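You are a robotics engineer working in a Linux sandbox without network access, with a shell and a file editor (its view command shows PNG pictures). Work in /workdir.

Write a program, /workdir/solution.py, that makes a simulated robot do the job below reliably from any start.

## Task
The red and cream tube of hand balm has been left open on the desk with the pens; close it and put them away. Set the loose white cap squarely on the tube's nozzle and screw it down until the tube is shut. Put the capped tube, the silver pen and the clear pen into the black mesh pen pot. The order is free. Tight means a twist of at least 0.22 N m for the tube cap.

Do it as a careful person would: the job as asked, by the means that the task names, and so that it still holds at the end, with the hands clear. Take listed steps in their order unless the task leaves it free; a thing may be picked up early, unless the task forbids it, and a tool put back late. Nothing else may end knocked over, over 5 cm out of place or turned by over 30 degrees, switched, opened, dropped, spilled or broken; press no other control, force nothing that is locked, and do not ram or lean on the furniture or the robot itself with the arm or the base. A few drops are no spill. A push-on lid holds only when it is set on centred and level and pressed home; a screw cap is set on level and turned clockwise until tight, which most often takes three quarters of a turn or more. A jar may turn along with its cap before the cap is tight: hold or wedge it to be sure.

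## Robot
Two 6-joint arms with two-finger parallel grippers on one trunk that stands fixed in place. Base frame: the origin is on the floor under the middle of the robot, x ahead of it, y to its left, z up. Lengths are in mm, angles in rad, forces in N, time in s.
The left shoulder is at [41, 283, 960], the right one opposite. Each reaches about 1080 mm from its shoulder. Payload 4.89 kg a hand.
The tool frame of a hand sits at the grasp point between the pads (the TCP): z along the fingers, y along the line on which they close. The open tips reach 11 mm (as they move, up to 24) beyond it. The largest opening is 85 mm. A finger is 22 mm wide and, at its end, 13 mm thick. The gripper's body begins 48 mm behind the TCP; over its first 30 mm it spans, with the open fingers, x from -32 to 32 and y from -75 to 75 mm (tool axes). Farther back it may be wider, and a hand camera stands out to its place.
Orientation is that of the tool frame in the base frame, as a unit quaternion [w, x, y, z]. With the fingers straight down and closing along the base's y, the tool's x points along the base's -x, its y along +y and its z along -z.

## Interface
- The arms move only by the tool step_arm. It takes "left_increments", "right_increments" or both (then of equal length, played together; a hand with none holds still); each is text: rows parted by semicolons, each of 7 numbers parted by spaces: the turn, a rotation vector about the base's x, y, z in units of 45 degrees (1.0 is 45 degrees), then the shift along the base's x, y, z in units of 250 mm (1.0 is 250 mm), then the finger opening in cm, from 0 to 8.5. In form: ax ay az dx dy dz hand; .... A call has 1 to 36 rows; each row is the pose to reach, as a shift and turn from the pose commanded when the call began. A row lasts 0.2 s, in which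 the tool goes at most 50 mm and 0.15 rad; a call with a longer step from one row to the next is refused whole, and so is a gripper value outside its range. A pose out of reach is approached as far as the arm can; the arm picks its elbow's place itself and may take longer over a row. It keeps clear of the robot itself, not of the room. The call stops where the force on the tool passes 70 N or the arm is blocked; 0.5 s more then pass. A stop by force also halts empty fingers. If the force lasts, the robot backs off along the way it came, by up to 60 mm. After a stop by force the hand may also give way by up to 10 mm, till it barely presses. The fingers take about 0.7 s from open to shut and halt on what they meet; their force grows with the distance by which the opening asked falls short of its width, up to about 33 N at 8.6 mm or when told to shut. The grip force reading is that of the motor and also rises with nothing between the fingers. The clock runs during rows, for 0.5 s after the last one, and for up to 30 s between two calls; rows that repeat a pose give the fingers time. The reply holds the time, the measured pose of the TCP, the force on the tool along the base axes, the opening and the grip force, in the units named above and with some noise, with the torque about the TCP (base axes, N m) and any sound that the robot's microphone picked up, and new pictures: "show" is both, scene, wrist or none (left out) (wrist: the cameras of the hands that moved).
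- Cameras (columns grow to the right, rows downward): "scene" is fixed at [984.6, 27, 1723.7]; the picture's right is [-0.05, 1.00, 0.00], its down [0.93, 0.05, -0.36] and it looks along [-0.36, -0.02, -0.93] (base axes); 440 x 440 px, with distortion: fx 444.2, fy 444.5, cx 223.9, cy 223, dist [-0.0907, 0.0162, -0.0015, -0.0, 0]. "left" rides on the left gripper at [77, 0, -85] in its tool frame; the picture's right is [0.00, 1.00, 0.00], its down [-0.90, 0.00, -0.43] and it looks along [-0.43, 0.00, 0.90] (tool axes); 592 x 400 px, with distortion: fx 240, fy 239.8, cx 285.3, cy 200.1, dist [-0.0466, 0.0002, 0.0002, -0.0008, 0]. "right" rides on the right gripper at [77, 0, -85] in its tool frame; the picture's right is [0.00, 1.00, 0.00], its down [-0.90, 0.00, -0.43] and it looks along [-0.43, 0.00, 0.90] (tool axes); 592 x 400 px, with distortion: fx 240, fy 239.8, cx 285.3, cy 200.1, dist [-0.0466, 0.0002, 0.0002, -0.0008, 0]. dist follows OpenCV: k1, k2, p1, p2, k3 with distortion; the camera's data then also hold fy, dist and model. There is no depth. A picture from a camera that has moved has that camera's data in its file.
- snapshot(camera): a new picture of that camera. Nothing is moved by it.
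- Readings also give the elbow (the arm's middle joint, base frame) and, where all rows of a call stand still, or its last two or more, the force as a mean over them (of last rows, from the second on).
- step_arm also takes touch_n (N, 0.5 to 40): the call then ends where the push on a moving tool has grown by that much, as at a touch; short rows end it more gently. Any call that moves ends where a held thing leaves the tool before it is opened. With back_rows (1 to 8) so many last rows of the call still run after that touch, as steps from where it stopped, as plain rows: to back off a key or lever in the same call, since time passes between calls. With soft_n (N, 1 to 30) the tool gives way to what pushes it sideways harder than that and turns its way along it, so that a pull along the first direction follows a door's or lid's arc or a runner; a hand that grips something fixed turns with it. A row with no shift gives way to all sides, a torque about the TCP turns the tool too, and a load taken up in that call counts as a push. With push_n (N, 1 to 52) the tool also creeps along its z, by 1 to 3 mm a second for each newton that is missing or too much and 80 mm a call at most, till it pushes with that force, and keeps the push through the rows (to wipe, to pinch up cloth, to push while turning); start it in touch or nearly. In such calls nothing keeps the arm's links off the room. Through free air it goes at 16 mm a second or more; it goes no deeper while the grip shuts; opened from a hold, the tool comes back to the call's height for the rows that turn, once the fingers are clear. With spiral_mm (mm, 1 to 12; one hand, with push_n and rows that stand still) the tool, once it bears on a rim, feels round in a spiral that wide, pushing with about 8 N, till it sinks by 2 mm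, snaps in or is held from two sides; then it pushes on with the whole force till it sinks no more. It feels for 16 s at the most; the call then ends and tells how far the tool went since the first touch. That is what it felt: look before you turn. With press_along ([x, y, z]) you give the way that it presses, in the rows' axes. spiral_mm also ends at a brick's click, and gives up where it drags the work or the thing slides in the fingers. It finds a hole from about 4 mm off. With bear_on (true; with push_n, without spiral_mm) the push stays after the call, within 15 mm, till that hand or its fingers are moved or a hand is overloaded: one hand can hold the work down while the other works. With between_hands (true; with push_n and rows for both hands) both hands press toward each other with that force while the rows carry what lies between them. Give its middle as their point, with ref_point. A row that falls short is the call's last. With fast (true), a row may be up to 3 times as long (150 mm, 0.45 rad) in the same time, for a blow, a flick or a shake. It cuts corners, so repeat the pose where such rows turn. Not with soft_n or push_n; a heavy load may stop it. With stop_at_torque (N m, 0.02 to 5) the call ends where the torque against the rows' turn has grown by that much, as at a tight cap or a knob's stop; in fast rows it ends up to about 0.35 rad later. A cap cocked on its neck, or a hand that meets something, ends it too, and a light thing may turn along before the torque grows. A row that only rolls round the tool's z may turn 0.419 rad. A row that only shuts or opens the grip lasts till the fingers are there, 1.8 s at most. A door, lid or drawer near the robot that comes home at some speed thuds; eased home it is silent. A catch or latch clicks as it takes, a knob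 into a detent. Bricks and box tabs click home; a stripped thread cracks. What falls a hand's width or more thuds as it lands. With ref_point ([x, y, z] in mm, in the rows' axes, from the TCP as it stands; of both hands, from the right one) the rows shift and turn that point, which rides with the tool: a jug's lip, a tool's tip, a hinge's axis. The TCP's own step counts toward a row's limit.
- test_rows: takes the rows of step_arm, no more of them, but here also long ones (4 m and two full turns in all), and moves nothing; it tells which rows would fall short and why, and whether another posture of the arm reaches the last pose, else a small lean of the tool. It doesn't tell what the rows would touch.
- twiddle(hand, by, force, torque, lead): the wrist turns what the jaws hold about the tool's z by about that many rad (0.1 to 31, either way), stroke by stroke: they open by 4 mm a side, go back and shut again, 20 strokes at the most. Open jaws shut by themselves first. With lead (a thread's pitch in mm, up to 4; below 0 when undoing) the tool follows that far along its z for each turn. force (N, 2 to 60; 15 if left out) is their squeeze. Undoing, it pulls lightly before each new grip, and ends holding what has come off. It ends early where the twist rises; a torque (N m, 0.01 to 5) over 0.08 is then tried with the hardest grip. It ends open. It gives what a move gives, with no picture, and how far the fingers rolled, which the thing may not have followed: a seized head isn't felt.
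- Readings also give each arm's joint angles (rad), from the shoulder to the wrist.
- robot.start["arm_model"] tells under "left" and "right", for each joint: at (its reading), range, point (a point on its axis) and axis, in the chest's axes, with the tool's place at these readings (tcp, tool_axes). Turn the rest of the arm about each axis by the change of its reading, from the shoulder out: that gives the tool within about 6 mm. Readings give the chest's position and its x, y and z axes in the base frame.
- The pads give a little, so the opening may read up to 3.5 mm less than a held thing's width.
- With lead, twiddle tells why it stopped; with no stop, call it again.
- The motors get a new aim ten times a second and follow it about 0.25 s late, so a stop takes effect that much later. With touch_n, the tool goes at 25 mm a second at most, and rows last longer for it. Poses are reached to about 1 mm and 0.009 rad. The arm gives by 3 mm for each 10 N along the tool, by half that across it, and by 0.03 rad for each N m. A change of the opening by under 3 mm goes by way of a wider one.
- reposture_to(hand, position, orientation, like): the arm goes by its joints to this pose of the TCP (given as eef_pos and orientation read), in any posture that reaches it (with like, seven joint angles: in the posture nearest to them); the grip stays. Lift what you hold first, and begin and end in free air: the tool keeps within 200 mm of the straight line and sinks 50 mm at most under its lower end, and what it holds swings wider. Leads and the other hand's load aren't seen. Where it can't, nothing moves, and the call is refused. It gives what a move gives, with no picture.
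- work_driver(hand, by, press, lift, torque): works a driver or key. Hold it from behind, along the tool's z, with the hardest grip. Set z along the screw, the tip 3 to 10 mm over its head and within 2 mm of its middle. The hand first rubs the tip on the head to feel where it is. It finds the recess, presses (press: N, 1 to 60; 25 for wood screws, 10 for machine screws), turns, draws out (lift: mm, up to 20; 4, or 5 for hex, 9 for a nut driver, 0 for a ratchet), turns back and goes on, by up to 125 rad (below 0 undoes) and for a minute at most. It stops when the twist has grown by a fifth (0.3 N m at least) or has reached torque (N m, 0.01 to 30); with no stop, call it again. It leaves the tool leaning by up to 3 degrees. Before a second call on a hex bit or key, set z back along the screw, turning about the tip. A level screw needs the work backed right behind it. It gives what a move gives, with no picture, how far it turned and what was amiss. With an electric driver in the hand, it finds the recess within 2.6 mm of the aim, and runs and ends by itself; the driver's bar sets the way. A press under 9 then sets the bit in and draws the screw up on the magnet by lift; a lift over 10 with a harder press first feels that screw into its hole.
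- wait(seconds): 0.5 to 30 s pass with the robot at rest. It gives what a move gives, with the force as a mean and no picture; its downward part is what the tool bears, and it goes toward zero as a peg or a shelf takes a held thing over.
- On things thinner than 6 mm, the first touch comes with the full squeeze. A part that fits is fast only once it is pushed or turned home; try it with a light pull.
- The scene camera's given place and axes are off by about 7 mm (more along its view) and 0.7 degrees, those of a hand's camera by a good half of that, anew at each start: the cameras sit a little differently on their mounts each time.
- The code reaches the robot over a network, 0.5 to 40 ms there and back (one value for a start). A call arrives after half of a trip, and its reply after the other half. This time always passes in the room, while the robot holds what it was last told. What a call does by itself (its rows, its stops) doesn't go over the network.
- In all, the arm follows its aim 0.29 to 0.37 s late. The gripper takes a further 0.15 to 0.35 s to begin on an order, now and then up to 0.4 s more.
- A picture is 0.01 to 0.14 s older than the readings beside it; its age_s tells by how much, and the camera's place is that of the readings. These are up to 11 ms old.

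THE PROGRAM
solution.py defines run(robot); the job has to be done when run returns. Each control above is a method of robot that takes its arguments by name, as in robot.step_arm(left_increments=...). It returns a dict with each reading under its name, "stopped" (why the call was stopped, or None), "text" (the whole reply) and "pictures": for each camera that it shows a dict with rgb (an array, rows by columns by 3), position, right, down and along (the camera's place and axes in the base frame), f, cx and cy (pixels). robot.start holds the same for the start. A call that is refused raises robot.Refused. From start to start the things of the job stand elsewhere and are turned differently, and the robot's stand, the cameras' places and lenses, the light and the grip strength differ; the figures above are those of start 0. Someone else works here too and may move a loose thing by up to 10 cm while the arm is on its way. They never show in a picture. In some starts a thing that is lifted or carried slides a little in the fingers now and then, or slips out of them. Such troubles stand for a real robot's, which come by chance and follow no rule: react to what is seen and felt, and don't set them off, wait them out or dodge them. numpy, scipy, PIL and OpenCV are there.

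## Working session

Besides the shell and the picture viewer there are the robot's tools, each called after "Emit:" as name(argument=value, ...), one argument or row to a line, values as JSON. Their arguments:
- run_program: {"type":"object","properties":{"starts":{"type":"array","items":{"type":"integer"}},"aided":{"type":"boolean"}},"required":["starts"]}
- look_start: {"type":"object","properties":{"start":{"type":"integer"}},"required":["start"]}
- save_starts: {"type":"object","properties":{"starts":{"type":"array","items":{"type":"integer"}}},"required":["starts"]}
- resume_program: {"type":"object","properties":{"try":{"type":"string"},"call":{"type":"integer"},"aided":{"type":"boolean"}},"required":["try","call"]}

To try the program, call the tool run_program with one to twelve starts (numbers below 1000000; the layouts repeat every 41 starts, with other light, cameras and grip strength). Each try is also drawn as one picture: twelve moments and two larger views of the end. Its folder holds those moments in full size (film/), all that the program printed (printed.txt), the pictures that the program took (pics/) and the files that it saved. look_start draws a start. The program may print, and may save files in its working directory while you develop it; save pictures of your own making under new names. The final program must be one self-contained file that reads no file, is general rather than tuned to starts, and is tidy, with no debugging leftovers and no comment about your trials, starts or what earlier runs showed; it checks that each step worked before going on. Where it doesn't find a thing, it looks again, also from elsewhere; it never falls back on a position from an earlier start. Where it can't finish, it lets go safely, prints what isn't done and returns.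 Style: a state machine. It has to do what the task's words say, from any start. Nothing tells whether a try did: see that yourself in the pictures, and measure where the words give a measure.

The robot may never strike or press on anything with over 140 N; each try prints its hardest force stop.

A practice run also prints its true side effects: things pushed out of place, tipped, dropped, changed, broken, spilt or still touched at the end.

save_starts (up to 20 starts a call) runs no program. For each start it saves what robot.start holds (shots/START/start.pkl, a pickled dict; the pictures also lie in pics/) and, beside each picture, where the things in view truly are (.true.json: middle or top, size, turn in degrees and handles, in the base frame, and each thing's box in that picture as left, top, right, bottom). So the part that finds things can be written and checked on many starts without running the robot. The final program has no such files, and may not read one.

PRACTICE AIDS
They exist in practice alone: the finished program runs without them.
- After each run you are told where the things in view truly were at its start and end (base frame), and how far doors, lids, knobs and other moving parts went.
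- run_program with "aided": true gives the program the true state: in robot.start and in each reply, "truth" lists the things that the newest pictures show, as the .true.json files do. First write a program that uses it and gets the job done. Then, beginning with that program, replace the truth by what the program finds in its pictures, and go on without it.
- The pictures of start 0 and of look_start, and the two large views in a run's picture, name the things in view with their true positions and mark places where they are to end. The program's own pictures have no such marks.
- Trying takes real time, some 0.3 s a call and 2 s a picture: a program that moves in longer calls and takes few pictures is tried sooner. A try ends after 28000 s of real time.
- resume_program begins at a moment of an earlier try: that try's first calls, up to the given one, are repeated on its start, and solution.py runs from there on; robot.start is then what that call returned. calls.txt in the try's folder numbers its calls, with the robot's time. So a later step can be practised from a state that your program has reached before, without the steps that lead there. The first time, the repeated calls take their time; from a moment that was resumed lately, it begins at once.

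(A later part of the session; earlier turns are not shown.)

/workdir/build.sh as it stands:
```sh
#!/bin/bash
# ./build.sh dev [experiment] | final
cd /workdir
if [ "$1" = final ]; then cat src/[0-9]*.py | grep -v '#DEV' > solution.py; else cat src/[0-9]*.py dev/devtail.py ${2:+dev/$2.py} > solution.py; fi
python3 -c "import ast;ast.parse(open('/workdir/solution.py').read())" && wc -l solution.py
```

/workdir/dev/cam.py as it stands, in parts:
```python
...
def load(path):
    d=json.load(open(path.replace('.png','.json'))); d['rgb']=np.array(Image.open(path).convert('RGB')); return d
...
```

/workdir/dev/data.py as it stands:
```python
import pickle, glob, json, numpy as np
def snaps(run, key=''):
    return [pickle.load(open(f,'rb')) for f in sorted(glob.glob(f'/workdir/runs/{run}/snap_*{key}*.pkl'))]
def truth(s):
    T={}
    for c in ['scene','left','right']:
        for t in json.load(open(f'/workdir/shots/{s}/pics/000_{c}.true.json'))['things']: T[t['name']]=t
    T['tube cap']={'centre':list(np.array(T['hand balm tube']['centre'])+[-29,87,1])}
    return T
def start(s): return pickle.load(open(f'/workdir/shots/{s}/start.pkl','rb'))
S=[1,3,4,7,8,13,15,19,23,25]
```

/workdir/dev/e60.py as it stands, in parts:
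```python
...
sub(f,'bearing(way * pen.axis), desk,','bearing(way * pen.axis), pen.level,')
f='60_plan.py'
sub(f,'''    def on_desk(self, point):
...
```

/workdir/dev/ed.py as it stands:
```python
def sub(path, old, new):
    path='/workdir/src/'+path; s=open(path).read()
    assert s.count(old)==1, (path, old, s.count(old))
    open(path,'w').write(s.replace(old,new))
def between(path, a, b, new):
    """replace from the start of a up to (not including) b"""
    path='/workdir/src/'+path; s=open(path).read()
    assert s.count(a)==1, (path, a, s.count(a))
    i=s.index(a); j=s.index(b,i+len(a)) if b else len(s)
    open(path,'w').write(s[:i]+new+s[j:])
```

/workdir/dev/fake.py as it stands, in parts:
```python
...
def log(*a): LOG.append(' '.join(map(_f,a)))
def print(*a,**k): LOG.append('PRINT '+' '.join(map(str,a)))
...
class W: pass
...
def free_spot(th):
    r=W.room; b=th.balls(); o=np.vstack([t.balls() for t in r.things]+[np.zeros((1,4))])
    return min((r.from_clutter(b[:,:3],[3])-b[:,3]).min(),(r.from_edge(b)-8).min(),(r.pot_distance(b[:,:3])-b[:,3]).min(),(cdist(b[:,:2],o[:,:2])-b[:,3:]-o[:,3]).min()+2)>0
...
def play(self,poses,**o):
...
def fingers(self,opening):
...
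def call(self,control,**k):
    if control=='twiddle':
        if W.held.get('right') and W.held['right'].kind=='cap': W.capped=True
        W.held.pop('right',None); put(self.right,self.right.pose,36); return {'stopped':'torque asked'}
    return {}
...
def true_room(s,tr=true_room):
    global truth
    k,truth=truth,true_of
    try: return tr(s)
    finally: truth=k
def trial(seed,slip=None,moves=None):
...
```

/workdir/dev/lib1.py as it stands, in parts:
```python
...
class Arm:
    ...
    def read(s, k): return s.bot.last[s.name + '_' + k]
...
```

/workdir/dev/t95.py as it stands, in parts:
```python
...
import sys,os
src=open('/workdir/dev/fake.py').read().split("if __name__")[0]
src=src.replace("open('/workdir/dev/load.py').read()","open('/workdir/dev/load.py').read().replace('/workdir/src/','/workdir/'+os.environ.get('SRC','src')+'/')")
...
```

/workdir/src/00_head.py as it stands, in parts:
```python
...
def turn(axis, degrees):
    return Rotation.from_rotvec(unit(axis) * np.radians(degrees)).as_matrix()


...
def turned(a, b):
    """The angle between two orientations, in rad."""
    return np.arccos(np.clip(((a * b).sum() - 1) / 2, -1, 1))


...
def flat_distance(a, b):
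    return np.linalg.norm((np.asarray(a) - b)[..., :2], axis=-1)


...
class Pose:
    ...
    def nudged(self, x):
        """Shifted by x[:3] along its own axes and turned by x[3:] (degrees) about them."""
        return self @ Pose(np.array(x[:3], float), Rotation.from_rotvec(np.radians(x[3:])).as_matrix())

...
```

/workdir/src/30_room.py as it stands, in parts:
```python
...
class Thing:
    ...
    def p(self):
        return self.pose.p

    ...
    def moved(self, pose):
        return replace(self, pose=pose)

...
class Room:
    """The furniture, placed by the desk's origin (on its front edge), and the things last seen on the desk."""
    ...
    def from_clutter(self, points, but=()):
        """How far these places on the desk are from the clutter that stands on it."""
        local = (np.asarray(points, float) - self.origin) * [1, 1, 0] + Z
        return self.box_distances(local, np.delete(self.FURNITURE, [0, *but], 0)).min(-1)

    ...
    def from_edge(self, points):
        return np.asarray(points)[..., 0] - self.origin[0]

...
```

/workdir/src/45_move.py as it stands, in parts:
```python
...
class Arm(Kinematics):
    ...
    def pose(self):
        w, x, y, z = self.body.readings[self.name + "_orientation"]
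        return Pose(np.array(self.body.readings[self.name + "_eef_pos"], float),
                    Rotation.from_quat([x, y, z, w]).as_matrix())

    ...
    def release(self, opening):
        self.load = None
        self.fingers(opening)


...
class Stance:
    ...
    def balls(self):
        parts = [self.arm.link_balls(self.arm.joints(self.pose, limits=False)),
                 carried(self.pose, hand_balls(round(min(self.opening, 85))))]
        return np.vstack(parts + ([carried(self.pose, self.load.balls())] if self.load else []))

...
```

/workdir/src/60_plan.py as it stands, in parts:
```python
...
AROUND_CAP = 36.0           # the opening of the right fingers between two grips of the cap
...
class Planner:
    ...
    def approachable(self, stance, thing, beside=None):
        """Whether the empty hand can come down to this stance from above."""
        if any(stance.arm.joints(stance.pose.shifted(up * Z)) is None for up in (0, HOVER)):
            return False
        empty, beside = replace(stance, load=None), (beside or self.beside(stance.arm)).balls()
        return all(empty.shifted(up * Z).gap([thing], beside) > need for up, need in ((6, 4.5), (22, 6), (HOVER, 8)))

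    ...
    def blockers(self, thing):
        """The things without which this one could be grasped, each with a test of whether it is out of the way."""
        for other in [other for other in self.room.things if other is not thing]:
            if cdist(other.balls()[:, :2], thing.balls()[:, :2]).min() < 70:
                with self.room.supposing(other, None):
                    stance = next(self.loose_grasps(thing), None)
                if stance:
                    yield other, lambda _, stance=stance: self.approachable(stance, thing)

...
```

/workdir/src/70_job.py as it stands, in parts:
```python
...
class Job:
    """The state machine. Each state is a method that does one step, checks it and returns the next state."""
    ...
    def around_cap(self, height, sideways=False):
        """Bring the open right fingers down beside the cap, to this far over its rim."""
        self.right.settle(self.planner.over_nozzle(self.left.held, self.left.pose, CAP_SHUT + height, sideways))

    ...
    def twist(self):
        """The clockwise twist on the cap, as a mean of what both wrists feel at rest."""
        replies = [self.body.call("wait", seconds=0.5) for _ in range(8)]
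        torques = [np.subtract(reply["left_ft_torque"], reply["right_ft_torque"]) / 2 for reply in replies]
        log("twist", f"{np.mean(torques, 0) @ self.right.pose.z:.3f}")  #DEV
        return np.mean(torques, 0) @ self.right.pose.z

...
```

```bash
cd /workdir; grep -h -E "twiddle|twist|stroke" runs/0{0,1,2}*/log.txt runs/0{0,1,2}*/printed.txt 2>/dev/null | cut -c1-200 | awk 'NR%4==0' | head -70
```

```text
[87 191s]   call twiddle the twist at the wrist rose to the torque asked for []
[94 193s] twiddle None 6.49 3 27.90 hand balm tube:[855.0, 87.0, 819.0]t17 tube cap:[854.0, 71.0, 870.0]t17
[128 345s] twiddle the twist at the wrist rose to the torque asked for 3.18 5 19.30 hand balm tube:[895.0, 94.0, 821.0]t22 tube cap:[894.0, 74.0, 871.0]t22
[106 216s] twiddle the twist at the wrist rose to the torque asked for 5.66 4 28.30 hand balm tube:[839.0, 39.0, 818.0]t19 tube cap:[833.0, 23.0, 869.0]t19
[124 289s] twiddle the twist at the wrist rose to the torque asked for 0.21 2 15.40 hand balm tube:[840.0, 93.0, 836.0]t17 tube cap:[837.0, 77.0, 887.0]t17
[140 336s] twiddle it turns too hard, or the strokes slip, at about 0.27 N m 4.14 4 15.10 hand balm tube:[891.0, 91.0, 834.0]t17 tube cap:[887.0, 76.0, 885.0]t17
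[109 257s] twiddle the twist at the wrist rose to the torque asked for 0.23 2 15.50 hand balm tube:[892.0, 92.0, 833.0]t24 tube cap:[890.0, 70.0, 882.0]t24
[103 254s] twiddle the twist at the wrist rose to the torque asked for 0.09 2 15.30 hand balm tube:[792.0, 144.0, 856.0]t8 tube cap:[792.0, 137.0, 909.0]t8
[115 269s] twiddle the twist at the wrist rose to the torque asked for 0.12 2 14.90 hand balm tube:[791.0, 95.0, 856.0]t8 tube cap:[790.0, 88.0, 909.0]t8
[273 588s] twiddle the twist at the wrist rose to the torque asked for 0.14 2 15.30 hand balm tube:[839.0, 91.0, 836.0]t17 tube cap:[834.0, 76.0, 887.0]t17
[202 449s] twiddle it turns too hard, or the strokes slip, at about 0.28 N m 4.14 4 14.60 hand balm tube:[892.0, 92.0, 837.0]t23 tube cap:[890.0, 70.0, 886.0]t23
[110 252s] twiddle the twist at the wrist rose to the torque asked for 0.02 2 15.90 hand balm tube:[892.0, 93.0, 833.0]t23 tube cap:[891.0, 73.0, 882.0]t23
[107 258s] twiddle the twist at the wrist rose to the torque asked for 0.12 2 15.20 hand balm tube:[893.0, 96.0, 836.0]t24 tube cap:[891.0, 74.0, 885.0]t24
[129 302s] twiddle the twist at the wrist rose to the torque asked for 0.02 2 15.20 hand balm tube:[840.0, 92.0, 834.0]t16 tube cap:[836.0, 78.0, 886.0]t16
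[170 372s] twiddle the twist at the wrist rose to the torque asked for 0.02 2 28.10 hand balm tube:[840.0, 137.0, 819.0]t17 tube cap:[837.0, 121.0, 871.0]t17
[253 540s] twiddle the twist at the wrist rose to the torque asked for 0.02 2 15.20 hand balm tube:[840.0, 141.0, 835.0]t19 tube cap:[839.0, 123.0, 886.0]t19
[444 1018s] twiddle the twist at the wrist rose to the torque asked for 0.14 2 14.90 hand balm tube:[840.0, 143.0, 836.0]t18 tube cap:[841.0, 127.0, 887.0]t18
[539 1230s] twiddle the twist at the wrist rose to the torque asked for 0.14 2 15.10 hand balm tube:[840.0, 144.0, 836.0]t19 tube cap:[839.0, 126.0, 886.0]t19
[111 280s] twiddle it turns too hard, or the strokes slip, at about 0.29 N m 3.68 4 14.60 hand balm tube:[891.0, 93.0, 836.0]t21 tube cap:[891.0, 75.0, 886.0]t21
[314 712s] twiddle the twist at the wrist rose to the torque asked for 0.14 2 15.20 hand balm tube:[811.0, 91.0, 838.0]t15 tube cap:[807.0, 78.0, 889.0]t15
[278 625s] twiddle the twist at the wrist rose to the torque asked for 0.45 2 15.60 hand balm tube:[809.0, 143.0, 834.0]t17 tube cap:[804.0, 128.0, 885.0]t17
[375 853s] twiddle the twist at the wrist rose to the torque asked for 0.75 2 15.10 hand balm tube:[809.0, 94.0, 835.0]t12 tube cap:[807.0, 84.0, 888.0]t12
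[256 554s] twiddle the twist at the wrist rose to the torque asked for 0.14 2 15.70 hand balm tube:[892.0, 42.0, 834.0]t24 tube cap:[889.0, 20.0, 883.0]t24
[317 688s] twiddle the twist at the wrist rose to the torque asked for 0.45 2 15.90 hand balm tube:[892.0, 42.0, 834.0]t21 tube cap:[890.0, 22.0, 884.0]t21
[376 820s] twiddle the twist at the wrist rose to the torque asked for 0.45 2 15.60 hand balm tube:[892.0, 41.0, 833.0]t20 tube cap:[889.0, 23.0, 884.0]t20
[267 600s] twiddle the twist at the wrist rose to the torque asked for 3.86 4 15.30 hand balm tube:[890.0, 42.0, 834.0]t17 tube cap:[890.0, 26.0, 886.0]t17
[331 742s] twiddle the twist at the wrist rose to the torque asked for 0.59 2 15.00 hand balm tube:[892.0, 46.0, 837.0]t20 tube cap:[890.0, 27.0, 887.0]t20
[390 900s] twiddle the twist at the wrist rose to the torque asked for 3.96 5 15.00 hand balm tube:[892.0, 46.0, 837.0]t21 tube cap:[889.0, 27.0, 887.0]t21
[116 967s] twiddle the twist at the wrist rose to the torque asked for 0.16 2 15.30 hand balm tube:[811.0, 92.0, 837.0]t15 tube cap:[807.0, 78.0, 888.0]t15
[119 491s] twiddle the twist at the wrist rose to the torque asked for 0.00 2 15.20 hand balm tube:[894.0, 94.0, 834.0]t27 tube cap:[891.0, 70.0, 882.0]t27
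[109 237s] twiddle the twist at the wrist rose to the torque asked for 0.02 2 15.60 hand balm tube:[840.0, 95.0, 835.0]t22 tube cap:[835.0, 75.0, 885.0]t22
[113 247s] twiddle the twist at the wrist rose to the torque asked for 0.14 2 14.90 hand balm tube:[912.0, -6.0, 837.0]t21 tube cap:[910.0, -25.0, 887.0]t21
[114 241s] twiddle the twist at the wrist rose to the torque asked for 0.02 2 15.30 hand balm tube:[812.0, 93.0, 836.0]t11 tube cap:[810.0, 83.0, 889.0]t11
[113 252s] twiddle the twist at the wrist rose to the torque asked for 0.12 2 15.40 hand balm tube:[840.0, 93.0, 835.0]t21 tube cap:[837.0, 75.0, 885.0]t21
[236 480s] twiddle the twist at the wrist rose to the torque asked for 0.16 2 14.70 hand balm tube:[812.0, 93.0, 834.0]t10 tube cap:[810.0, 84.0, 887.0]t10
[107 290s]   call twiddle the twist at the wrist rose to the torque asked for []
[189 406s] twiddle the twist at the wrist rose to the torque asked for 5.57 4 28.30 hand balm tube:[912.0, -13.0, 820.0]t23 tube cap:[908.0, -33.0, 869.0]t23
[205 501s]   call twiddle the jaws are shut, and hold nothing []
[260 644s] twiddle  7.00 4 14.70 hand balm tube:[913.0, -5.0, 840.0]t23 tube cap:[910.0, -26.0, 889.0]t23
[262 682s] twiddle the jaws are shut, and hold nothing 0.00 0 13.30 hand balm tube:[913.0, -6.0, 850.0]t50 tube cap:[914.0, -47.0, 884.0]t50
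[343 905s]   call twiddle the grip shut on nothing []
[386 996s]   call twiddle the twist at the wrist rose to the torque asked for []
[403 1084s] twiddle the twist at the wrist rose to the torque asked for 5.60 4 13.30 hand balm tube:[910.0, -5.0, 844.0]t26 tube cap:[910.0, -29.0, 892.0]t26
[214 486s]   call twiddle the twist at the wrist rose to the torque asked for []
   >> ['fingers rolled: 4.555', 'strokes: 4', 'stopped: the twist at the wrist rose to the torque asked for']
   >> ['fingers rolled: 0.017', 'strokes: 2', 'stopped: the twist at the wrist rose to the torque asked for']
```

```bash
cd /workdir/dev; ls -l --time-style=full-iso ../runs/049_start33/ | awk '{print $7,$9}' | sort | sed -n '2p;3p;$p'; python3 - <<'EOF'
import glob,cv2,numpy as np
fs=sorted(glob.glob('/workdir/runs/048_start33/pics/*_scene.png'))
calls=[int(f.split('/')[-1][:3]) for f in fs]
print(calls)
keep=[]
for f,c in zip(fs,calls):
    im=cv2.imread(f)[235:355,140:300]
    im=cv2.resize(im,None,fx=1.5,fy=1.5,interpolation=cv2.INTER_CUBIC)
    im=np.clip(im*1.6,0,255).astype(np.uint8)
    cv2.putText(im,str(c),(3,14),0,0.5,(0,255,255),1)
    keep.append(im)
keep=keep[2:38]
while len(keep)%6: keep.append(0*keep[0])
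cv2.imwrite('/workdir/pics/a.png',np.vstack([np.hstack(keep[i:i+6]) for i in range(0,len(keep),6)]))
EOF
sed -n 25,140p fake.py
```

```text
00:00:00.000000000 calls.txt
00:00:00.000000000 film.png
02:51:25.676671981 film
[0, 1, 34, 35, 44, 67, 75, 96, 104, 127, 134, 156, 164, 186, 194, 213, 220, 240, 248, 269, 275, 295, 303, 317, 325, 332, 345, 353, 354, 380, 400, 406, 424, 430, 449, 455, 472, 478, 497, 504, 524, 530, 549, 555, 573, 574, 600, 619, 625, 645, 651, 671, 677, 696, 702, 722, 728, 748, 754, 774, 780, 797, 798]
        if th.kind=='cap':
            m=W.rng.choice(3,p=[.5,.35,.15]) if tumble else (1 if th.lies else 0 if th.upright else 2)
            n=standing('cap',p,W.room.desk) if m==0 else lying('cap',p,yaw,W.room.desk) if m==1 else (lambda c:c.moved(c.pose.nudged([0,0,0,180,0,0])))(standing('cap',p,W.room.desk))
        else: n=lying(th.kind,p,yaw,W.room.desk,length=th.length,capped=th.capped)
        if free_spot(n): break
    W.room.things.append(n); return n
def drop(arm,slip):
    l=W.held.pop(arm.name); th=l.moved(arm.pose@l.pose); th.capped=th.kind=='tube' and W.capped
    if any(o.kind==th.kind for o in W.held.values()): return
    if th.kind=='pot': W.room.update(W.room.pot,standing('pot',th.p,W.room.desk)); return
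    if (th.capped or th.kind=='pen') and th.upright and flat_distance(th.at(TUBE_TAIL if th.capped else -th.length/2),W.room.pot.p)<40: W.room.stowed.append(th.moved(th.pose.shifted((W.room.desk+2-th.balls()[:,2].min())*Z))); return
    h=min((th.p[2]-W.room.desk)/100,1.5)
    n=land(th,(25 if th.kind=='cap' else 15)*h,25*h,True) if slip else land(th,0,0)
    if slip: log('   SLIP',n)
def someone():
    r=W.room; c=r.things+[r.pot]*(not any(l.kind=='pot' for l in W.held.values()))
    if not c: return
    th=c[W.rng.integers(len(c))]
    for k in range(100):
        d=heading(W.rng.uniform(0,360))*W.rng.uniform(25,100 if th.kind!='pot' else 60)
        n=th.moved(Pose(th.p+d,turn(Z,W.rng.uniform(-50,50))@th.pose.R))
        if min(flat_distance(n.p,s) for s in ([60,420,0],[60,-420,0]))>1050 or min(flat_distance(n.p,a.pose.p) for a in (W.body.left,W.body.right))<60: continue
        if th.kind=='pot':
            if min(r.from_clutter(n.p),r.from_edge(n.p))>50 and all(flat_distance(t.balls()[:,:3],n.p).min()>65 for t in r.things): r.update(th,n); break
        else:
            r.things.remove(th); ok=free_spot(n) and r.from_edge(n.p)>40; r.things.append(n if ok else th)
            if ok: break
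    log('   SOMEONE',th,n)
def play(self,poses,**o):
    W.calls+=1
    if W.calls>6000: raise RuntimeError('too many calls')
    if 'stop_at_torque' in o: return 'the torque grew'
    l=W.held.get(self.name); dist=np.linalg.norm(poses[-1].p-self.pose.p)
    slip_at=W.rng.integers(len(poses)) if l and l.kind!='pot' and dist>30 and 'touch_n' not in o and len(W.held)+0<3 and W.rng.random()<W.slip else -1
    if dist>100 and W.moves and W.rng.random()<0.05: W.moves-=1; someone()
    if not l: put(self,self.pose,self.grip)
    for k,p in enumerate(poses):
        if self.joints(p,limits=False)[2]<0.01: return 'out of reach'
        going=p.p[2]<self.pose.p[2]
        put(self,p)
        if k==slip_at: drop(self,True); put(self,p,0); return 'the held thing left the tool'
        if 'touch_n' in o and going:
            low=carried(p,hand_balls(round(self.opening)))[:,2].min()
            if low<W.room.desk or l and l.kind=='pot': return 'force on the tool'
            if l and l.kind=='cap' and 'left' in W.held and self.name=='right' and flat_distance(p.p,self.other.pose.p)<90 and rim_height(self.held,self.other.held)<49.8: return 'force on the tool'
            if l and (l.moved(p@l.pose).balls()@[0,0,1,-1]).min()<W.room.desk-2: return 'force on the tool'
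        if dist>30 and k%2==0 and 'touch_n' not in o:
            st=Stance(self,p,self.opening,None); near=[t for t in W.room.things+W.room.stowed+[W.room.pot] if (t.kind!='pot' and cdist([p.p],t.balls()[:,:3]).min()<45) or t.kind=='pot' and (l and l.kind=='pot' or self.opening==24 and not l)]
            g=W.room.clearance(st.balls(),near)
            if g<-3: W.hits+=1; log('   HIT',round(g),self.name,p)
    return None
def fingers(self,opening):
    self.grip=opening; l=W.held.get(self.name); tip=self.pose.apply([0,0,14])
    if opening>0:
        if l: drop(self,False)
        put(self,self.pose,opening); return
    o=W.held.get(self.other.name); c=[(cdist([tip],t.balls()[:,:3]).min(),t) for t in W.room.things]+[(abs(flat_distance(tip,W.room.pot.p)-39)+max(0,abs(tip[2]-W.room.desk-80)-15),W.room.pot)]
    if o and np.linalg.norm(tip-self.other.pose.p)<100:
        th=o.moved(self.other.pose@o.pose); w=24 if self.name=='right' else 16
    else:
        d,th=min(c,key=lambda x:x[0])
        if d>13: put(self,self.pose,0); return
        w={'pen':10,'cap':24,'tube':28,'pot':5}[th.kind]
        if th.kind!='pot':
            W.room.things.remove(th)
            if th.kind=='pen':
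                ax=cross(self.pose.R[:,1],Z); ax=ax*np.sign(ax@th.axis); s=(tip-th.p)@th.axis
                th=lying('pen',tip-s*unit(ax),bearing(ax),W.room.desk,length=th.length)
    W.held[self.name]=th.moved(self.pose.inverse()@th.pose); put(self,self.pose,w)
def call(self,control,**k):
    if control=='twiddle':
        if W.held.get('right') and W.held['right'].kind=='cap': W.capped=True
        W.held.pop('right',None); put(self.right,self.right.pose,36); return {'stopped':'torque asked'}
    return {}
Arm.play,Arm.fingers,Body.call,Body.view=play,fingers,call,lambda s,c:(lambda v:(setattr(v,'pose',Pose(getattr(s,c).pose.apply(CAMERA),np.eye(3))) if c!='scene' else 0,v)[1])(DV())
def nearest(th,d,kind=None):
    c=[t for t in W.room.things+[W.room.pot] if t.kind==th.kind and flat_distance(t.p,th.p)<d and (not t.lies or t.kind=='cap' or abs(t.axis@th.axis)>.97)]
    return min(c,key=lambda t:flat_distance(t.p,th.p),default=None)
def fit_on_desk(th,views):
    t=nearest(th,12)
    return replace(th,score=0) if not t else replace(th.moved(Pose(t.p,th.pose.R)) if th.kind!='tube' else t,score=1)
def fit_pen_line(th,*a):
    t=nearest(th,30); return replace(th,score=1. if t and abs((t.p-th.p)@th.pose.R[:,0])<6 else 0)
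def measure_pen(th,*a):
    t=nearest(th,40); return t and replace(t,score=1.)
measure_pen.debug=[0,0]
def fit_cap(th,*a):
    t=nearest(th,15); return replace(t,score=1.) if t else replace(th,score=0)
def face_cap(c,v): return c
face_cap.debug=[]
def fit_outline(th,*a,**k): return replace(th,score=1.)
def measure_rim(*a,**k): return 45.5
def spot_pot(*a): return replace(W.room.pot)
def spot_things(v,room,*a):
    if room.things: return []
    return [lying('pen',t.at(W.rng.normal(0,7)),bearing(t.axis)%180,room.desk,length=153,score=.45) if t.kind=='pen' else replace(t,score=1.) for t in W.room.things]
def Map(*a): return len(W.room.stowed)
def shows_more(a,b): return b>a
def survey(self):
    self.room=self.body.room=Room(W.room.origin); self.planner=Planner(self.body); self.surveyed=True; self.send_home(); return self.look
Job.survey=survey
def true_room(s,tr=true_room):
    global truth
    k,truth=truth,true_of
    try: return tr(s)
    finally: truth=k
def trial(seed,slip=None,moves=None):
    LOG.clear(); W.rng=np.random.default_rng(seed); s=seed%30
    W.room=true_room(s); W.held={}; W.capped=False; W.calls=W.hits=0; p0=W.room.pot.p
    W.slip=[0,.1,.25][seed//30%3] if slip is None else slip; W.moves=[3,2,1][seed//30%3] if moves is None else moves
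    job=Job(FakeRobot(start(s))); W.body=job.body; t=time.time()
    try: job.run()
    except Exception: LOG.append(traceback.format_exc())
    ok=len(W.room.stowed)==3 and W.capped and not W.held
    sb=[l[15:] for l in LOG if l.startswith('PRINT Setb') and 'left the tool' not in l]
    open(f'/tmp/fake_{seed}.txt','w').write('\n'.join(l for l in LOG if not l.startswith(('STATE','again','touch','grip','pot ','pre ','set ','twid','tube in','cap in','lowered'))))
```

View /workdir/pics/a.png

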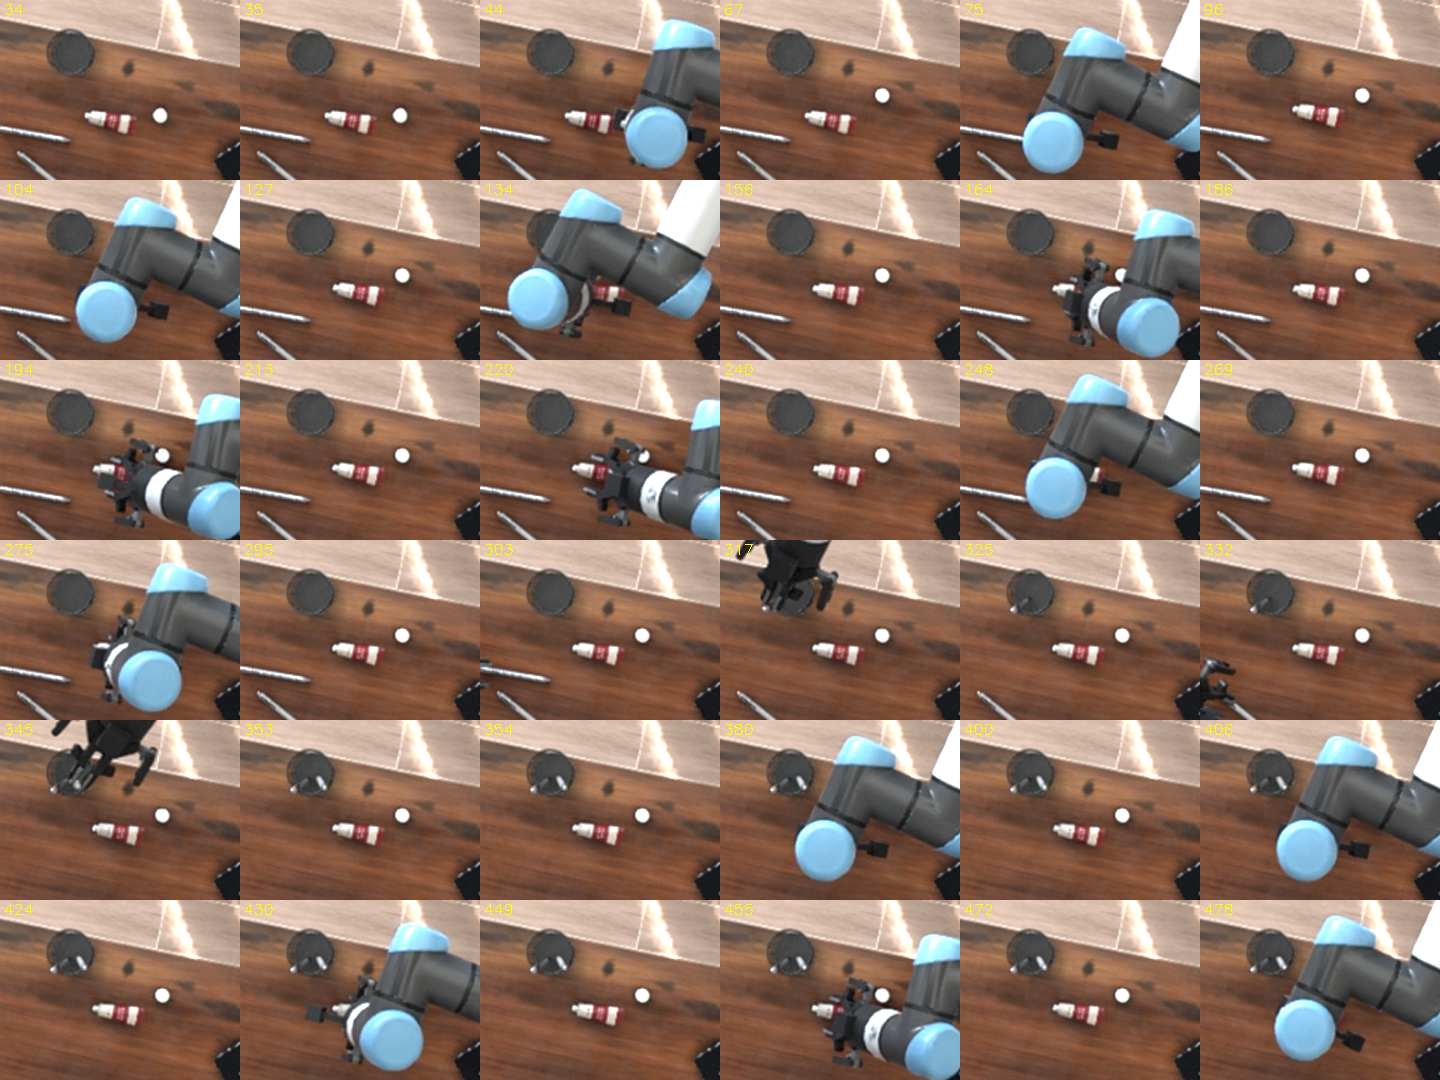

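```bash
cd /workdir; cp -r src src_bak_0300; cd dev; python3 - <<'EOF'
from ed import *
sub('60_plan.py', """                if stance:
                    yield other,""", """                if stance and not self.approachable(stance, thing):
                    yield other,""")
EOF
cat > exptight.py <<'EOF'

# study the twist at which the fingers slip
def _tighten(self):
    left, right = self.left, self.right
    right.release(AROUND_CAP)
    self.around_cap(5)
    log('open'); self.twist()
    for thr in (0.02, 0.03):
        stroke = [right.pose.nudged([0, 0, 0, 0, 0, angle]) for angle in np.arange(1.5, 31, 1.5)]
        log('free', thr, (right.play(stroke, stop_at_torque=thr) or '')[:70])
        self.around_cap(5)
    for thr in (0.225, 0.24, 0.255, 0.27, 0.285, 0.24):
        self.around_cap(5)
        right.fingers(0.0)
        self.twist()
        stroke = [right.pose.nudged([0, 0, 0, 0, 0, angle]) for angle in np.arange(1.5, 34, 1.5)]
        stopped = right.play(stroke, stop_at_torque=thr) or ""
        r = self.body.readings
        log('stroke', f'{thr:.3f}', stopped[:60], turned(right.pose.R, stroke[0].R), r['right_grasp_force'], r['right_ft_torque'], r['left_ft_torque'], r['right_wrist_force'])
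        right.fingers(AROUND_CAP)
    self.around_cap(5)
    r = self.body.call("twiddle", hand="right", by=1.0, force=60, torque=0.5, lead=0.1)
    log('twiddle', r['stopped'], r.get('fingers rolled'))
    raise SystemExit
Job.tighten = _tighten
EOF
cd ..; ./build.sh dev exptight; sed -n 140,160p dev/fake.py; grep -n "def true_room" -A22 dev/load.py; ls shots | tr '\n' ' '
```

```text
2349 solution.py
    open(f'/tmp/fake_{seed}.txt','w').write('\n'.join(l for l in LOG if not l.startswith(('STATE','again','touch','grip','pot ','pre ','set ','twid','tube in','cap in','lowered'))))
    builtins.print(seed,'ok  ' if ok else 'FAIL',f'{time.time()-t:.0f}s calls {W.calls} slips {sum("SLIP" in l for l in LOG)} hits {W.hits} nudges {sum(l.startswith("nudge") for l in LOG)} shifts {sum(l.startswith("shift") for l in LOG)} pot {flat_distance(W.room.pot.p,job.pot_place):.0f}',{k[:34]:sb.count(k) for k in sb},'' if 'Done' in LOG[-1] else LOG[-1][-150:],flush=True)
if __name__=='__main__':
    for seed in (range(*map(int,ARG[0].split(':'))) if ':' in ARG[0] else map(int,ARG)): trial(seed)
7:def true_room(s):
8-    T=truth(s); c=T['hand balm tube']['centre']; room=Room([c[0]-149,c[1]-143,752.5])
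9-    room.pot=standing('pot',T['pen pot']['centre'],752.5)
10-    room.things=[lying('tube',c,-91,752.5),standing('cap',T['tube cap']['centre'],752.5)]+[lying('pen',T[n]['centre'],T[n]['yaw'],752.5,length=L) for n,L in (('silver pen',147),('clear pen',159))]
11-    return room
12-def tool(d,h):
13-    w,x,y,z=d['read'][h+'_orientation']; return Pose(np.array(d['read'][h+'_eef_pos']),Rotation.from_quat([x,y,z,w]).as_matrix())
14-KIN={'left':Kinematics(1),'right':Kinematics(-1)}
15-def mask(v,read):
16-    for h,k in KIN.items():
17-        T=tool({'read':read},h); w=read[h+'_gripper_width']
18-        v.hide([T.apply(list(itertools.product(*zip(a,b)))) for a,b in hand_boxes(w)],k.link_balls(k.joints(T,limits=False)))
19-    return v
20-def view(d,mount=np.zeros(6)): return mask(View(d['pic'],mount),d['read'])
21-def show(im,name='a'): Image.fromarray(np.clip(im,0,255).astype(np.uint8)).save(f'/workdir/pics/{name}.png')
22-def tile(ims,cols):
23-    ims=list(ims); h=max(i.shape[0] for i in ims); w=max(i.shape[1] for i in ims)
24-    W=np.zeros((h*((len(ims)+cols-1)//cols),w*cols,3))
25-    for k,i in enumerate(ims): W[k//cols*h:k//cols*h+i.shape[0],k%cols*w:k%cols*w+i.shape[1]]=i
26-    return W
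27-class FakeRobot:
28-    Refused=RuntimeError
29-    def __init__(s,st): s.start=st
0 1 10 11 12 13 14 15 16 17 18 19 2 20 21 22 23 24 25 26 27 28 29 3 4 5 6 7 8 9 
```

Emit:
save_starts(
  starts=[30,31,32,33,34,35,36,37,38,39,40],
)

```text
shots/30: start.pkl, pics/000_scene.true.json, pics/000_right.true.json, pics/000_left.true.json
shots/31: start.pkl, pics/000_scene.true.json, pics/000_right.true.json, pics/000_left.true.json
shots/32: start.pkl, pics/000_scene.true.json, pics/000_right.true.json, pics/000_left.true.json
shots/33: start.pkl, pics/000_scene.true.json, pics/000_right.true.json, pics/000_left.true.json
shots/34: start.pkl, pics/000_scene.true.json, pics/000_right.true.json, pics/000_left.true.json
shots/35: start.pkl, pics/000_scene.true.json, pics/000_right.true.json, pics/000_left.true.json
shots/36: start.pkl, pics/000_scene.true.json, pics/000_right.true.json, pics/000_left.true.json
shots/37: start.pkl, pics/000_scene.true.json, pics/000_right.true.json, pics/000_left.true.json
shots/38: start.pkl, pics/000_scene.true.json, pics/000_right.true.json, pics/000_left.true.json
shots/39: start.pkl, pics/000_scene.true.json, pics/000_right.true.json, pics/000_left.true.json
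shots/40: start.pkl, pics/000_scene.true.json, pics/000_right.true.json, pics/000_left.true.json
```

```bash
cd /workdir/dev; sed -n 1,6p load.py | cut -c1-400; cat > fake2.py <<'EOF'
# the kinematic stand-in on all layouts with jitter (seed < 1000), or on mixed layouts
import sys; SEEDS=sys.argv[1]; sys.argv=sys.argv[:1]
exec(open('/workdir/dev/fake.py').read().split("if __name__")[0].replace("s=seed%30","s=seed%41").replace("W.room=true_room(s)","W.room=layout(seed)"))
_tr=true_room
import json,glob
def truth_all(s):
    T={}
    for f in glob.glob(f'/workdir/shots/{s}/pics/*.true.json'):
        for t in json.load(open(f)): T.setdefault(t['name'],t)
    if 'tube cap' not in T: T['tube cap']={'centre':list(np.array(T['hand balm tube']['centre'])+[-29,87,1])}
    return T
true_of=truth_all
ROOMS=[_tr(s) for s in range(41)]
def layout(seed):
    g=W.rng; r0=ROOMS[seed%41]; r=Room(r0.origin+g.normal(0,2.5,3)*[1,1,0])
    def jit(t,d=0,sd=1.2,sy=1): return t.moved(Pose(t.p+d+g.normal(0,sd,3)*[1,1,0],turn(Z,g.normal(0,sy))@t.pose.R))
    r.pot=jit(r0.pot); r.things=[jit(t) for t in r0.things]
    if seed>=1000:
        W.room=r; r.things=r.things[:2]
        while True:
            o=ROOMS[g.integers(41)]; r.pot=jit(o.pot,r.origin-o.origin,15)
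            if min(r.from_clutter(r.pot.p),r.from_edge(r.pot.p))>50 and all(flat_distance(t.balls()[:,:3],r.pot.p).min()>60 for t in r.things): break
        for k in (2,3):
            while True:
                o=ROOMS[g.integers(41)]; t=jit(o.things[k],r.origin-o.origin,15,30)
                if free_spot(t) and t.p[0]<1045: r.things.append(t); break
    return r
for seed in (range(*map(int,SEEDS.split(':'))) if ':' in SEEDS else map(int,SEEDS.split(','))): trial(seed,0 if seed<2000 else .08,0 if seed<2000 else 1)
EOF
OMP_NUM_THREADS=1 timeout 200 python3 fake2.py 33:330:41
```

```text
import glob,time,sys
for f in sorted(glob.glob('/workdir/src/[0-9]*.py')): exec(compile(open(f).read(),f,'exec'))
from data import *
from PIL import Image
np.set_printoptions(suppress=True,precision=2,linewidth=170)
cal=pickle.load(open('/workdir/dev/cal.pkl','rb'))Traceback (most recent call last):
  File "/workdir/dev/fake2.py", line 13, in <module>
    ROOMS=[_tr(s) for s in range(41)]
           ~~~^^^
  File "<string>", line 129, in true_room
  File "<string>", line 8, in true_room
  File "/workdir/dev/fake2.py", line 9, in truth_all
    for t in json.load(open(f)): T.setdefault(t['name'],t)
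                                              ~^^^^^^^^
TypeError: string indices must be integers, not 'str'
```

```bash
cd /workdir/dev; grep -n "def truth" -A8 data.py; python3 - <<'EOF'
s=open('fake2.py').read()
s=s.replace("for t in json.load(open(f)): T","for t in json.load(open(f))['things']: T")
open('fake2.py','w').write(s)
import json; d=json.load(open('/workdir/shots/33/pics/000_scene.true.json')); print(d.keys())
EOF
OMP_NUM_THREADS=1 timeout 200 python3 fake2.py 33:330:41
```

```text
4:def truth(s):
5-    T={}
6-    for c in ['scene','left','right']:
7-        for t in json.load(open(f'/workdir/shots/{s}/pics/000_{c}.true.json'))['things']: T[t['name']]=t
8-    T['tube cap']={'centre':list(np.array(T['hand balm tube']['centre'])+[-29,87,1])}
9-    return T
10-def start(s): return pickle.load(open(f'/workdir/shots/{s}/start.pkl','rb'))
11-S=[1,3,4,7,8,13,15,19,23,25]
dict_keys(['time_s', 'things'])
33 ok   17s calls 103 slips 0 hits 0 nudges 1 shifts 2 pot 38 {} 
74 ok   17s calls 103 slips 0 hits 0 nudges 1 shifts 2 pot 38 {} 
115 ok   15s calls 103 slips 0 hits 0 nudges 1 shifts 2 pot 38 {} 
156 ok   17s calls 103 slips 0 hits 0 nudges 1 shifts 2 pot 38 {} 
197 ok   17s calls 117 slips 0 hits 0 nudges 1 shifts 3 pot 38 {} 
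238 ok   15s calls 104 slips 0 hits 0 nudges 1 shifts 2 pot 38 {} 
279 ok   17s calls 104 slips 0 hits 0 nudges 1 shifts 2 pot 38 {} 
320 ok   17s calls 103 slips 0 hits 0 nudges 1 shifts 2 pot 38 {} 
```

```bash
cd /workdir/dev; (OMP_NUM_THREADS=1 nohup sh -c "python3 fake2.py 0:82 > f2_a.txt 2>&1; python3 fake2.py 1000:1100 > f2_b.txt 2>&1" >/dev/null 2>&1 &)
```

```text
(no output)
```

Emit:
run_program(
  starts=[33,268,224,178],
  aided=true,
)

```text
start 33: the program ran to its end; ended at 502 s after 260 calls; force stops 0; side effects: balm is still touched; picture: runs/051_start33/film.png
truly, at the start (base frame, mm): hand balm tube middle [899.0, 93.0, 759.0], turned -1.0 degrees; pen pot middle [787.0, -7.0, 802.0], turned 5.0 degrees; silver pen middle [954.0, -49.0, 758.0], turned -87.0 degrees; clear pen middle [1029.0, 1.0, 758.0], turned -116.0 degrees
truly, at the end (base frame, mm): hand balm tube middle [894.0, 43.0, 835.0], turned 80.0 degrees; pen pot middle [832.0, -88.0, 802.0], turned 6.0 degrees; silver pen middle [954.0, -49.0, 758.0], turned -87.0 degrees; clear pen middle [1029.0, 1.0, 758.0], turned -116.0 degrees; tube cap middle [892.0, 25.0, 885.0], turned 31.0 degrees; clear pen button middle [995.0, -70.0, 758.0], slid to -0.0 (shut 0.0, open 4.0); silver pen button middle [957.0, -121.0, 758.0], slid to -0.0 (shut 0.0, open 4.0); sticky note pad middle [1096.0, 168.0, 757.0], turned -87.0 degrees; volume knob middle [1146.0, 27.0, 778.0], turned to 0.0 degrees (shut 0.0, open 270.0); phantom power button middle [1150.0, -23.0, 776.0], slid to -0.0 (shut 0.0, open 2.0); mic gain knob middle [1145.0, -43.0, 780.0], turned to 0.0 degrees (shut 0.0, open 270.0); line gain knob middle [1144.0, -88.0, 780.0], turned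 to 0.0 degrees (shut 0.0, open 270.0); usb adapter middle [1187.0, 54.0, 918.0], turned -98.0 degrees; jack adapter middle [1188.0, 127.0, 919.0], turned -40.0 degrees; audio interface middle [1202.0, -40.0, 777.0], turned -92.0 degrees; cable clip middle [1172.0, 214.0, 905.0], turned -65.0 degrees
truly, parts that move: volume knob turns from 0 (shut) to 270 (open) degrees: 0 at the start, 0 to 0 on the way, 0 at the end; mic gain knob turns from 0 (shut) to 270 (open) degrees: 0 at the start, 0 to 0 on the way, 0 at the end; line gain knob turns from 0 (shut) to 270 (open) degrees: 0 at the start, 0 to 0 on the way, 0 at the end; monitor screen turns from 0 (shut) to 16 (open) degrees: -0 at the start, -0 to -0 on the way, -0 at the end; monitor dimmer button slides from 0 (shut) to 2 (open) mm: -0 at the start, -0 to -0 on the way, -0 at the end; monitor brighter button slides from 0 (shut) to 2 (open) mm: -0 at the start, -0 to -0 on the way, -0 at the end; mouse click button slides from 0 (shut) to 1 (open) mm: -0 at the start, -0 to -0 on the way, -0 at the end; laptop second ctrl key slides from 0 (shut) to 1 (open) mm: -0 at the start, -0 to -0 on the way, -0 at the end
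Setback: the fingers did not get over the pot's rim.

start 268: the program ran to its end; ended at 387 s after 216 calls; force stops 0; side effects: balm is still touched; picture: runs/051_start268/film.png
truly, at the start (base frame, mm): hand balm tube middle [849.0, 93.0, 759.0], turned -1.0 degrees; pen pot middle [770.0, 10.0, 802.0], turned 8.0 degrees; silver pen middle [997.0, -26.0, 758.0], turned -75.0 degrees; clear pen middle [1005.0, 78.0, 758.0], turned 175.0 degrees; tube cap middle [820.0, 180.0, 760.0], turned -90.0 degrees; laptop alt key middle [795.0, 568.0, 766.0], slid to -0.0 (shut 0.0, open 1.0); laptop space key middle [840.0, 517.0, 766.0], slid to -0.0 (shut 0.0, open 1.0); laptop sys key middle [779.0, 586.0, 766.0], slid to -0.0 (shut 0.0, open 1.0); laptop ctrl key middle [762.0, 605.0, 766.0], slid to -0.0 (shut 0.0, open 1.0); black laptop middle [852.0, 515.0, 759.0], turned -48.0 degrees; laptop letter c key middle [826.0, 562.0, 766.0], slid to -0.0 (shut 0.0, open 1.0); laptop letter x key middle [814.0, 576.0, 766.0], slid to -0.0 (shut 0.0, open 1.0); laptop letter v key middle [839.0, 548.0, 766.0], slid to -0.0 (shut 0.0, open 1.0)
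truly, at the end (base frame, mm): hand balm tube middle [859.0, 92.0, 834.0], turned 80.0 degrees; pen pot middle [770.0, 10.0, 802.0], turned 8.0 degrees; silver pen middle [997.0, -26.0, 758.0], turned -75.0 degrees; clear pen middle [1005.0, 78.0, 758.0], turned 175.0 degrees; tube cap middle [859.0, 73.0, 884.0], turned 20.0 degrees; clear pen button middle [927.0, 84.0, 758.0], slid to -0.0 (shut 0.0, open 4.0); sticky note pad middle [1046.0, 168.0, 757.0], turned -87.0 degrees; volume knob middle [1096.0, 27.0, 778.0], turned to 0.0 degrees (shut 0.0, open 270.0); silver pen button middle [1016.0, -96.0, 758.0], slid to -0.0 (shut 0.0, open 4.0); phantom power button middle [1100.0, -23.0, 776.0], slid to -0.0 (shut 0.0, open 2.0); mic gain knob middle [1095.0, -43.0, 780.0], turned to 0.0 degrees (shut 0.0, open 270.0); usb adapter middle [1137.0, 54.0, 918.0], turned -98.0 degrees; jack adapter middle [1138.0, 127.0, 919.0], turned -40.0 degrees; cable clip middle [1122.0, 214.0, 905.0], turned -65.0 degrees; line gain knob middle [1094.0, -88.0, 780.0], turned to 0.0 degrees (shut 0.0, open 270.0); red video plug middle [996.0, 371.0, 760.0], turned 42.0 degrees
truly, parts that move: laptop alt key slides from 0 (shut) to 1 (open) mm: -0 at the start, -0 to -0 on the way, -0 at the end; laptop space key slides from 0 (shut) to 1 (open) mm: -0 at the start, -0 to -0 on the way, -0 at the end; laptop sys key slides from 0 (shut) to 1 (open) mm: -0 at the start, -0 to -0 on the way, -0 at the end; laptop ctrl key slides from 0 (shut) to 1 (open) mm: -0 at the start, -0 to -0 on the way, -0 at the end; laptop letter c key slides from 0 (shut) to 1 (open) mm: -0 at the start, -0 to -0 on the way, -0 at the end; laptop letter x key slides from 0 (shut) to 1 (open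) mm: -0 at the start, -0 to -0 on the way, -0 at the end; laptop letter v key slides from 0 (shut) to 1 (open) mm: -0 at the start, -0 to -0 on the way, -0 at the end; volume knob turns from 0 (shut) to 270 (open) degrees: 0 at the start, 0 to 0 on the way, 0 at the end

start 224: the program ran to its end; ended at 457 s after 252 calls; force stops 0; side effects: balm is still touched; picture: runs/051_start224/film.png
truly, at the start (base frame, mm): hand balm tube middle [899.0, 143.0, 759.0], turned -1.0 degrees; pen pot middle [869.0, -37.0, 802.0], turned 168.0 degrees; silver pen middle [1009.0, -44.0, 758.0], turned 11.0 degrees; clear pen middle [1009.0, 86.0, 758.0], turned -15.0 degrees; tube cap middle [870.0, 230.0, 760.0], turned -90.0 degrees; laptop space key middle [890.0, 567.0, 766.0], slid to -0.0 (shut 0.0, open 1.0); laptop second alt key middle [937.0, 515.0, 766.0], slid to -0.0 (shut 0.0, open 1.0); laptop alt key middle [845.0, 618.0, 766.0], slid to -0.0 (shut 0.0, open 1.0); black laptop middle [902.0, 565.0, 759.0], turned -48.0 degrees; laptop sys key middle [830.0, 636.0, 766.0], slid to -0.0 (shut 0.0, open 1.0); laptop fn key middle [956.0, 494.0, 766.0], slid to -0.0 (shut 0.0, open 1.0); laptop letter b key middle [901.0, 583.0, 766.0], slid to -0.0 (shut 0.0, open 1.0); laptop letter n key middle [914.0, 569.0, 766.0], slid to -0.0 (shut 0.0, open 1.0); laptop letter v key middle [889.0, 597.0, 766.0], slid to -0.0 (shut 0.0, open 1.0); laptop letter m key middle [926.0, 555.0, 766.0], slid to -0.0 (shut 0.0, open 1.0); laptop letter c key middle [876.0, 612.0, 766.0], slid to -0.0 (shut 0.0, open 1.0)
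truly, at the end (base frame, mm): hand balm tube middle [870.0, 92.0, 832.0], turned 78.0 degrees; pen pot middle [869.0, -37.0, 802.0], turned 168.0 degrees; silver pen middle [1009.0, -44.0, 758.0], turned 11.0 degrees; clear pen middle [1009.0, 86.0, 758.0], turned -15.0 degrees; tube cap middle [867.0, 71.0, 882.0], turned 22.0 degrees; clear pen button middle [1085.0, 67.0, 758.0], slid to -0.0 (shut 0.0, open 4.0); silver pen button middle [1080.0, -30.0, 758.0], slid to -0.0 (shut 0.0, open 4.0); sticky note pad middle [1096.0, 218.0, 757.0], turned -87.0 degrees; volume knob middle [1146.0, 77.0, 778.0], turned to 0.0 degrees (shut 0.0, open 270.0); mic gain knob middle [1145.0, 7.0, 780.0], turned to 0.0 degrees (shut 0.0, open 270.0); phantom power button middle [1150.0, 27.0, 776.0], slid to -0.0 (shut 0.0, open 2.0); line gain knob middle [1144.0, -38.0, 780.0], turned to 0.0 degrees (shut 0.0, open 270.0); usb adapter middle [1187.0, 104.0, 918.0], turned -98.0 degrees; jack adapter middle [1189.0, 177.0, 919.0], turned -40.0 degrees; audio interface middle [1202.0, 10.0, 777.0], turned -92.0 degrees; cable clip middle [1172.0, 264.0, 905.0], turned -65.0 degrees
truly, parts that move: laptop space key slides from 0 (shut) to 1 (open) mm: -0 at the start, -0 to -0 on the way, -0 at the end; laptop second alt key slides from 0 (shut) to 1 (open) mm: -0 at the start, -0 to -0 on the way, -0 at the end; laptop alt key slides from 0 (shut) to 1 (open) mm: -0 at the start, -0 to -0 on the way, -0 at the end; laptop sys key slides from 0 (shut) to 1 (open) mm: -0 at the start, -0 to -0 on the way, -0 at the end; laptop fn key slides from 0 (shut) to 1 (open) mm: -0 at the start, -0 to -0 on the way, -0 at the end; laptop letter b key slides from 0 (shut) to 1 (open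) mm: -0 at the start, -0 to -0 on the way, -0 at the end; laptop letter n key slides from 0 (shut) to 1 (open) mm: -0 at the start, -0 to -0 on the way, -0 at the end; laptop letter v key slides from 0 (shut) to 1 (open) mm: -0 at the start, -0 to -0 on the way, -0 at the end
Setback: the left hand was stopped: stopped in row 8 (left hand): the held thing left the tool; the commanded pose is now the measured one.

start 178: the program ran to its end; ended at 453 s after 245 calls; force stops 0; side effects: balm is still touched; picture: runs/051_start178/film.png
truly, at the start (base frame, mm): hand balm tube middle [849.0, 93.0, 759.0], turned -1.0 degrees; pen pot middle [818.0, -85.0, 802.0], turned -86.0 degrees; silver pen middle [956.0, -158.0, 758.0], turned 96.0 degrees; clear pen middle [979.0, 43.0, 758.0], turned -149.0 degrees; tube cap middle [820.0, 180.0, 760.0], turned -90.0 degrees; laptop space key middle [840.0, 517.0, 766.0], slid to -0.0 (shut 0.0, open 1.0)
truly, at the end (base frame, mm): hand balm tube middle [836.0, 94.0, 835.0], turned 69.0 degrees; pen pot middle [818.0, -85.0, 802.0], turned -86.0 degrees; silver pen middle [956.0, -158.0, 758.0], turned 96.0 degrees; clear pen middle [979.0, 43.0, 758.0], turned -149.0 degrees; tube cap middle [832.0, 76.0, 885.0], turned 16.0 degrees; clear pen button middle [912.0, 2.0, 758.0], slid to -0.0 (shut 0.0, open 4.0); silver pen button middle [948.0, -87.0, 758.0], slid to -0.0 (shut 0.0, open 4.0); sticky note pad middle [1046.0, 168.0, 757.0], turned -87.0 degrees; volume knob middle [1096.0, 27.0, 778.0], turned to 0.0 degrees (shut 0.0, open 270.0); phantom power button middle [1100.0, -23.0, 776.0], slid to -0.0 (shut 0.0, open 2.0); mic gain knob middle [1095.0, -43.0, 780.0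], turned to 0.0 degrees (shut 0.0, open 270.0); usb adapter middle [1137.0, 54.0, 918.0], turned -98.0 degrees; jack adapter middle [1138.0, 127.0, 919.0], turned -40.0 degrees; cable clip middle [1122.0, 214.0, 905.0], turned -65.0 degrees; line gain knob middle [1094.0, -88.0, 780.0], turned to 0.0 degrees (shut 0.0, open 270.0); red video plug middle [996.0, 371.0, 760.0], turned 42.0 degrees
truly, parts that move: laptop space key slides from 0 (shut) to 1 (open) mm: -0 at the start, -0 to -0 on the way, -0 at the end; volume knob turns from 0 (shut) to 270 (open) degrees: 0 at the start, 0 to 0 on the way, 0 at the end; monitor screen turns from 0 (shut) to 16 (open) degrees: -0 at the start, -0 to -0 on the way, -0 at the end; mouse click button slides from 0 (shut) to 1 (open) mm: -0 at the start, -0 to -0 on the way, -0 at the end; mic gain knob turns from 0 (shut) to 270 (open) degrees: 0 at the start, 0 to 0 on the way, 0 at the end; line gain knob turns from 0 (shut) to 270 (open) degrees: 0 at the start, 0 to 0 on the way, 0 at the end; monitor dimmer button slides from 0 (shut) to 2 (open) mm: -0 at the start, -0 to -0 on the way, -0 at the end; monitor brighter button slides from 0 (shut) to 2 (open) mm: -0 at the start, -0 to -0 on the way, -0 at the end
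Setback: the left hand was stopped: stopped in row 8 (left hand): the held thing left the tool; the commanded pose is now the measured one.
```

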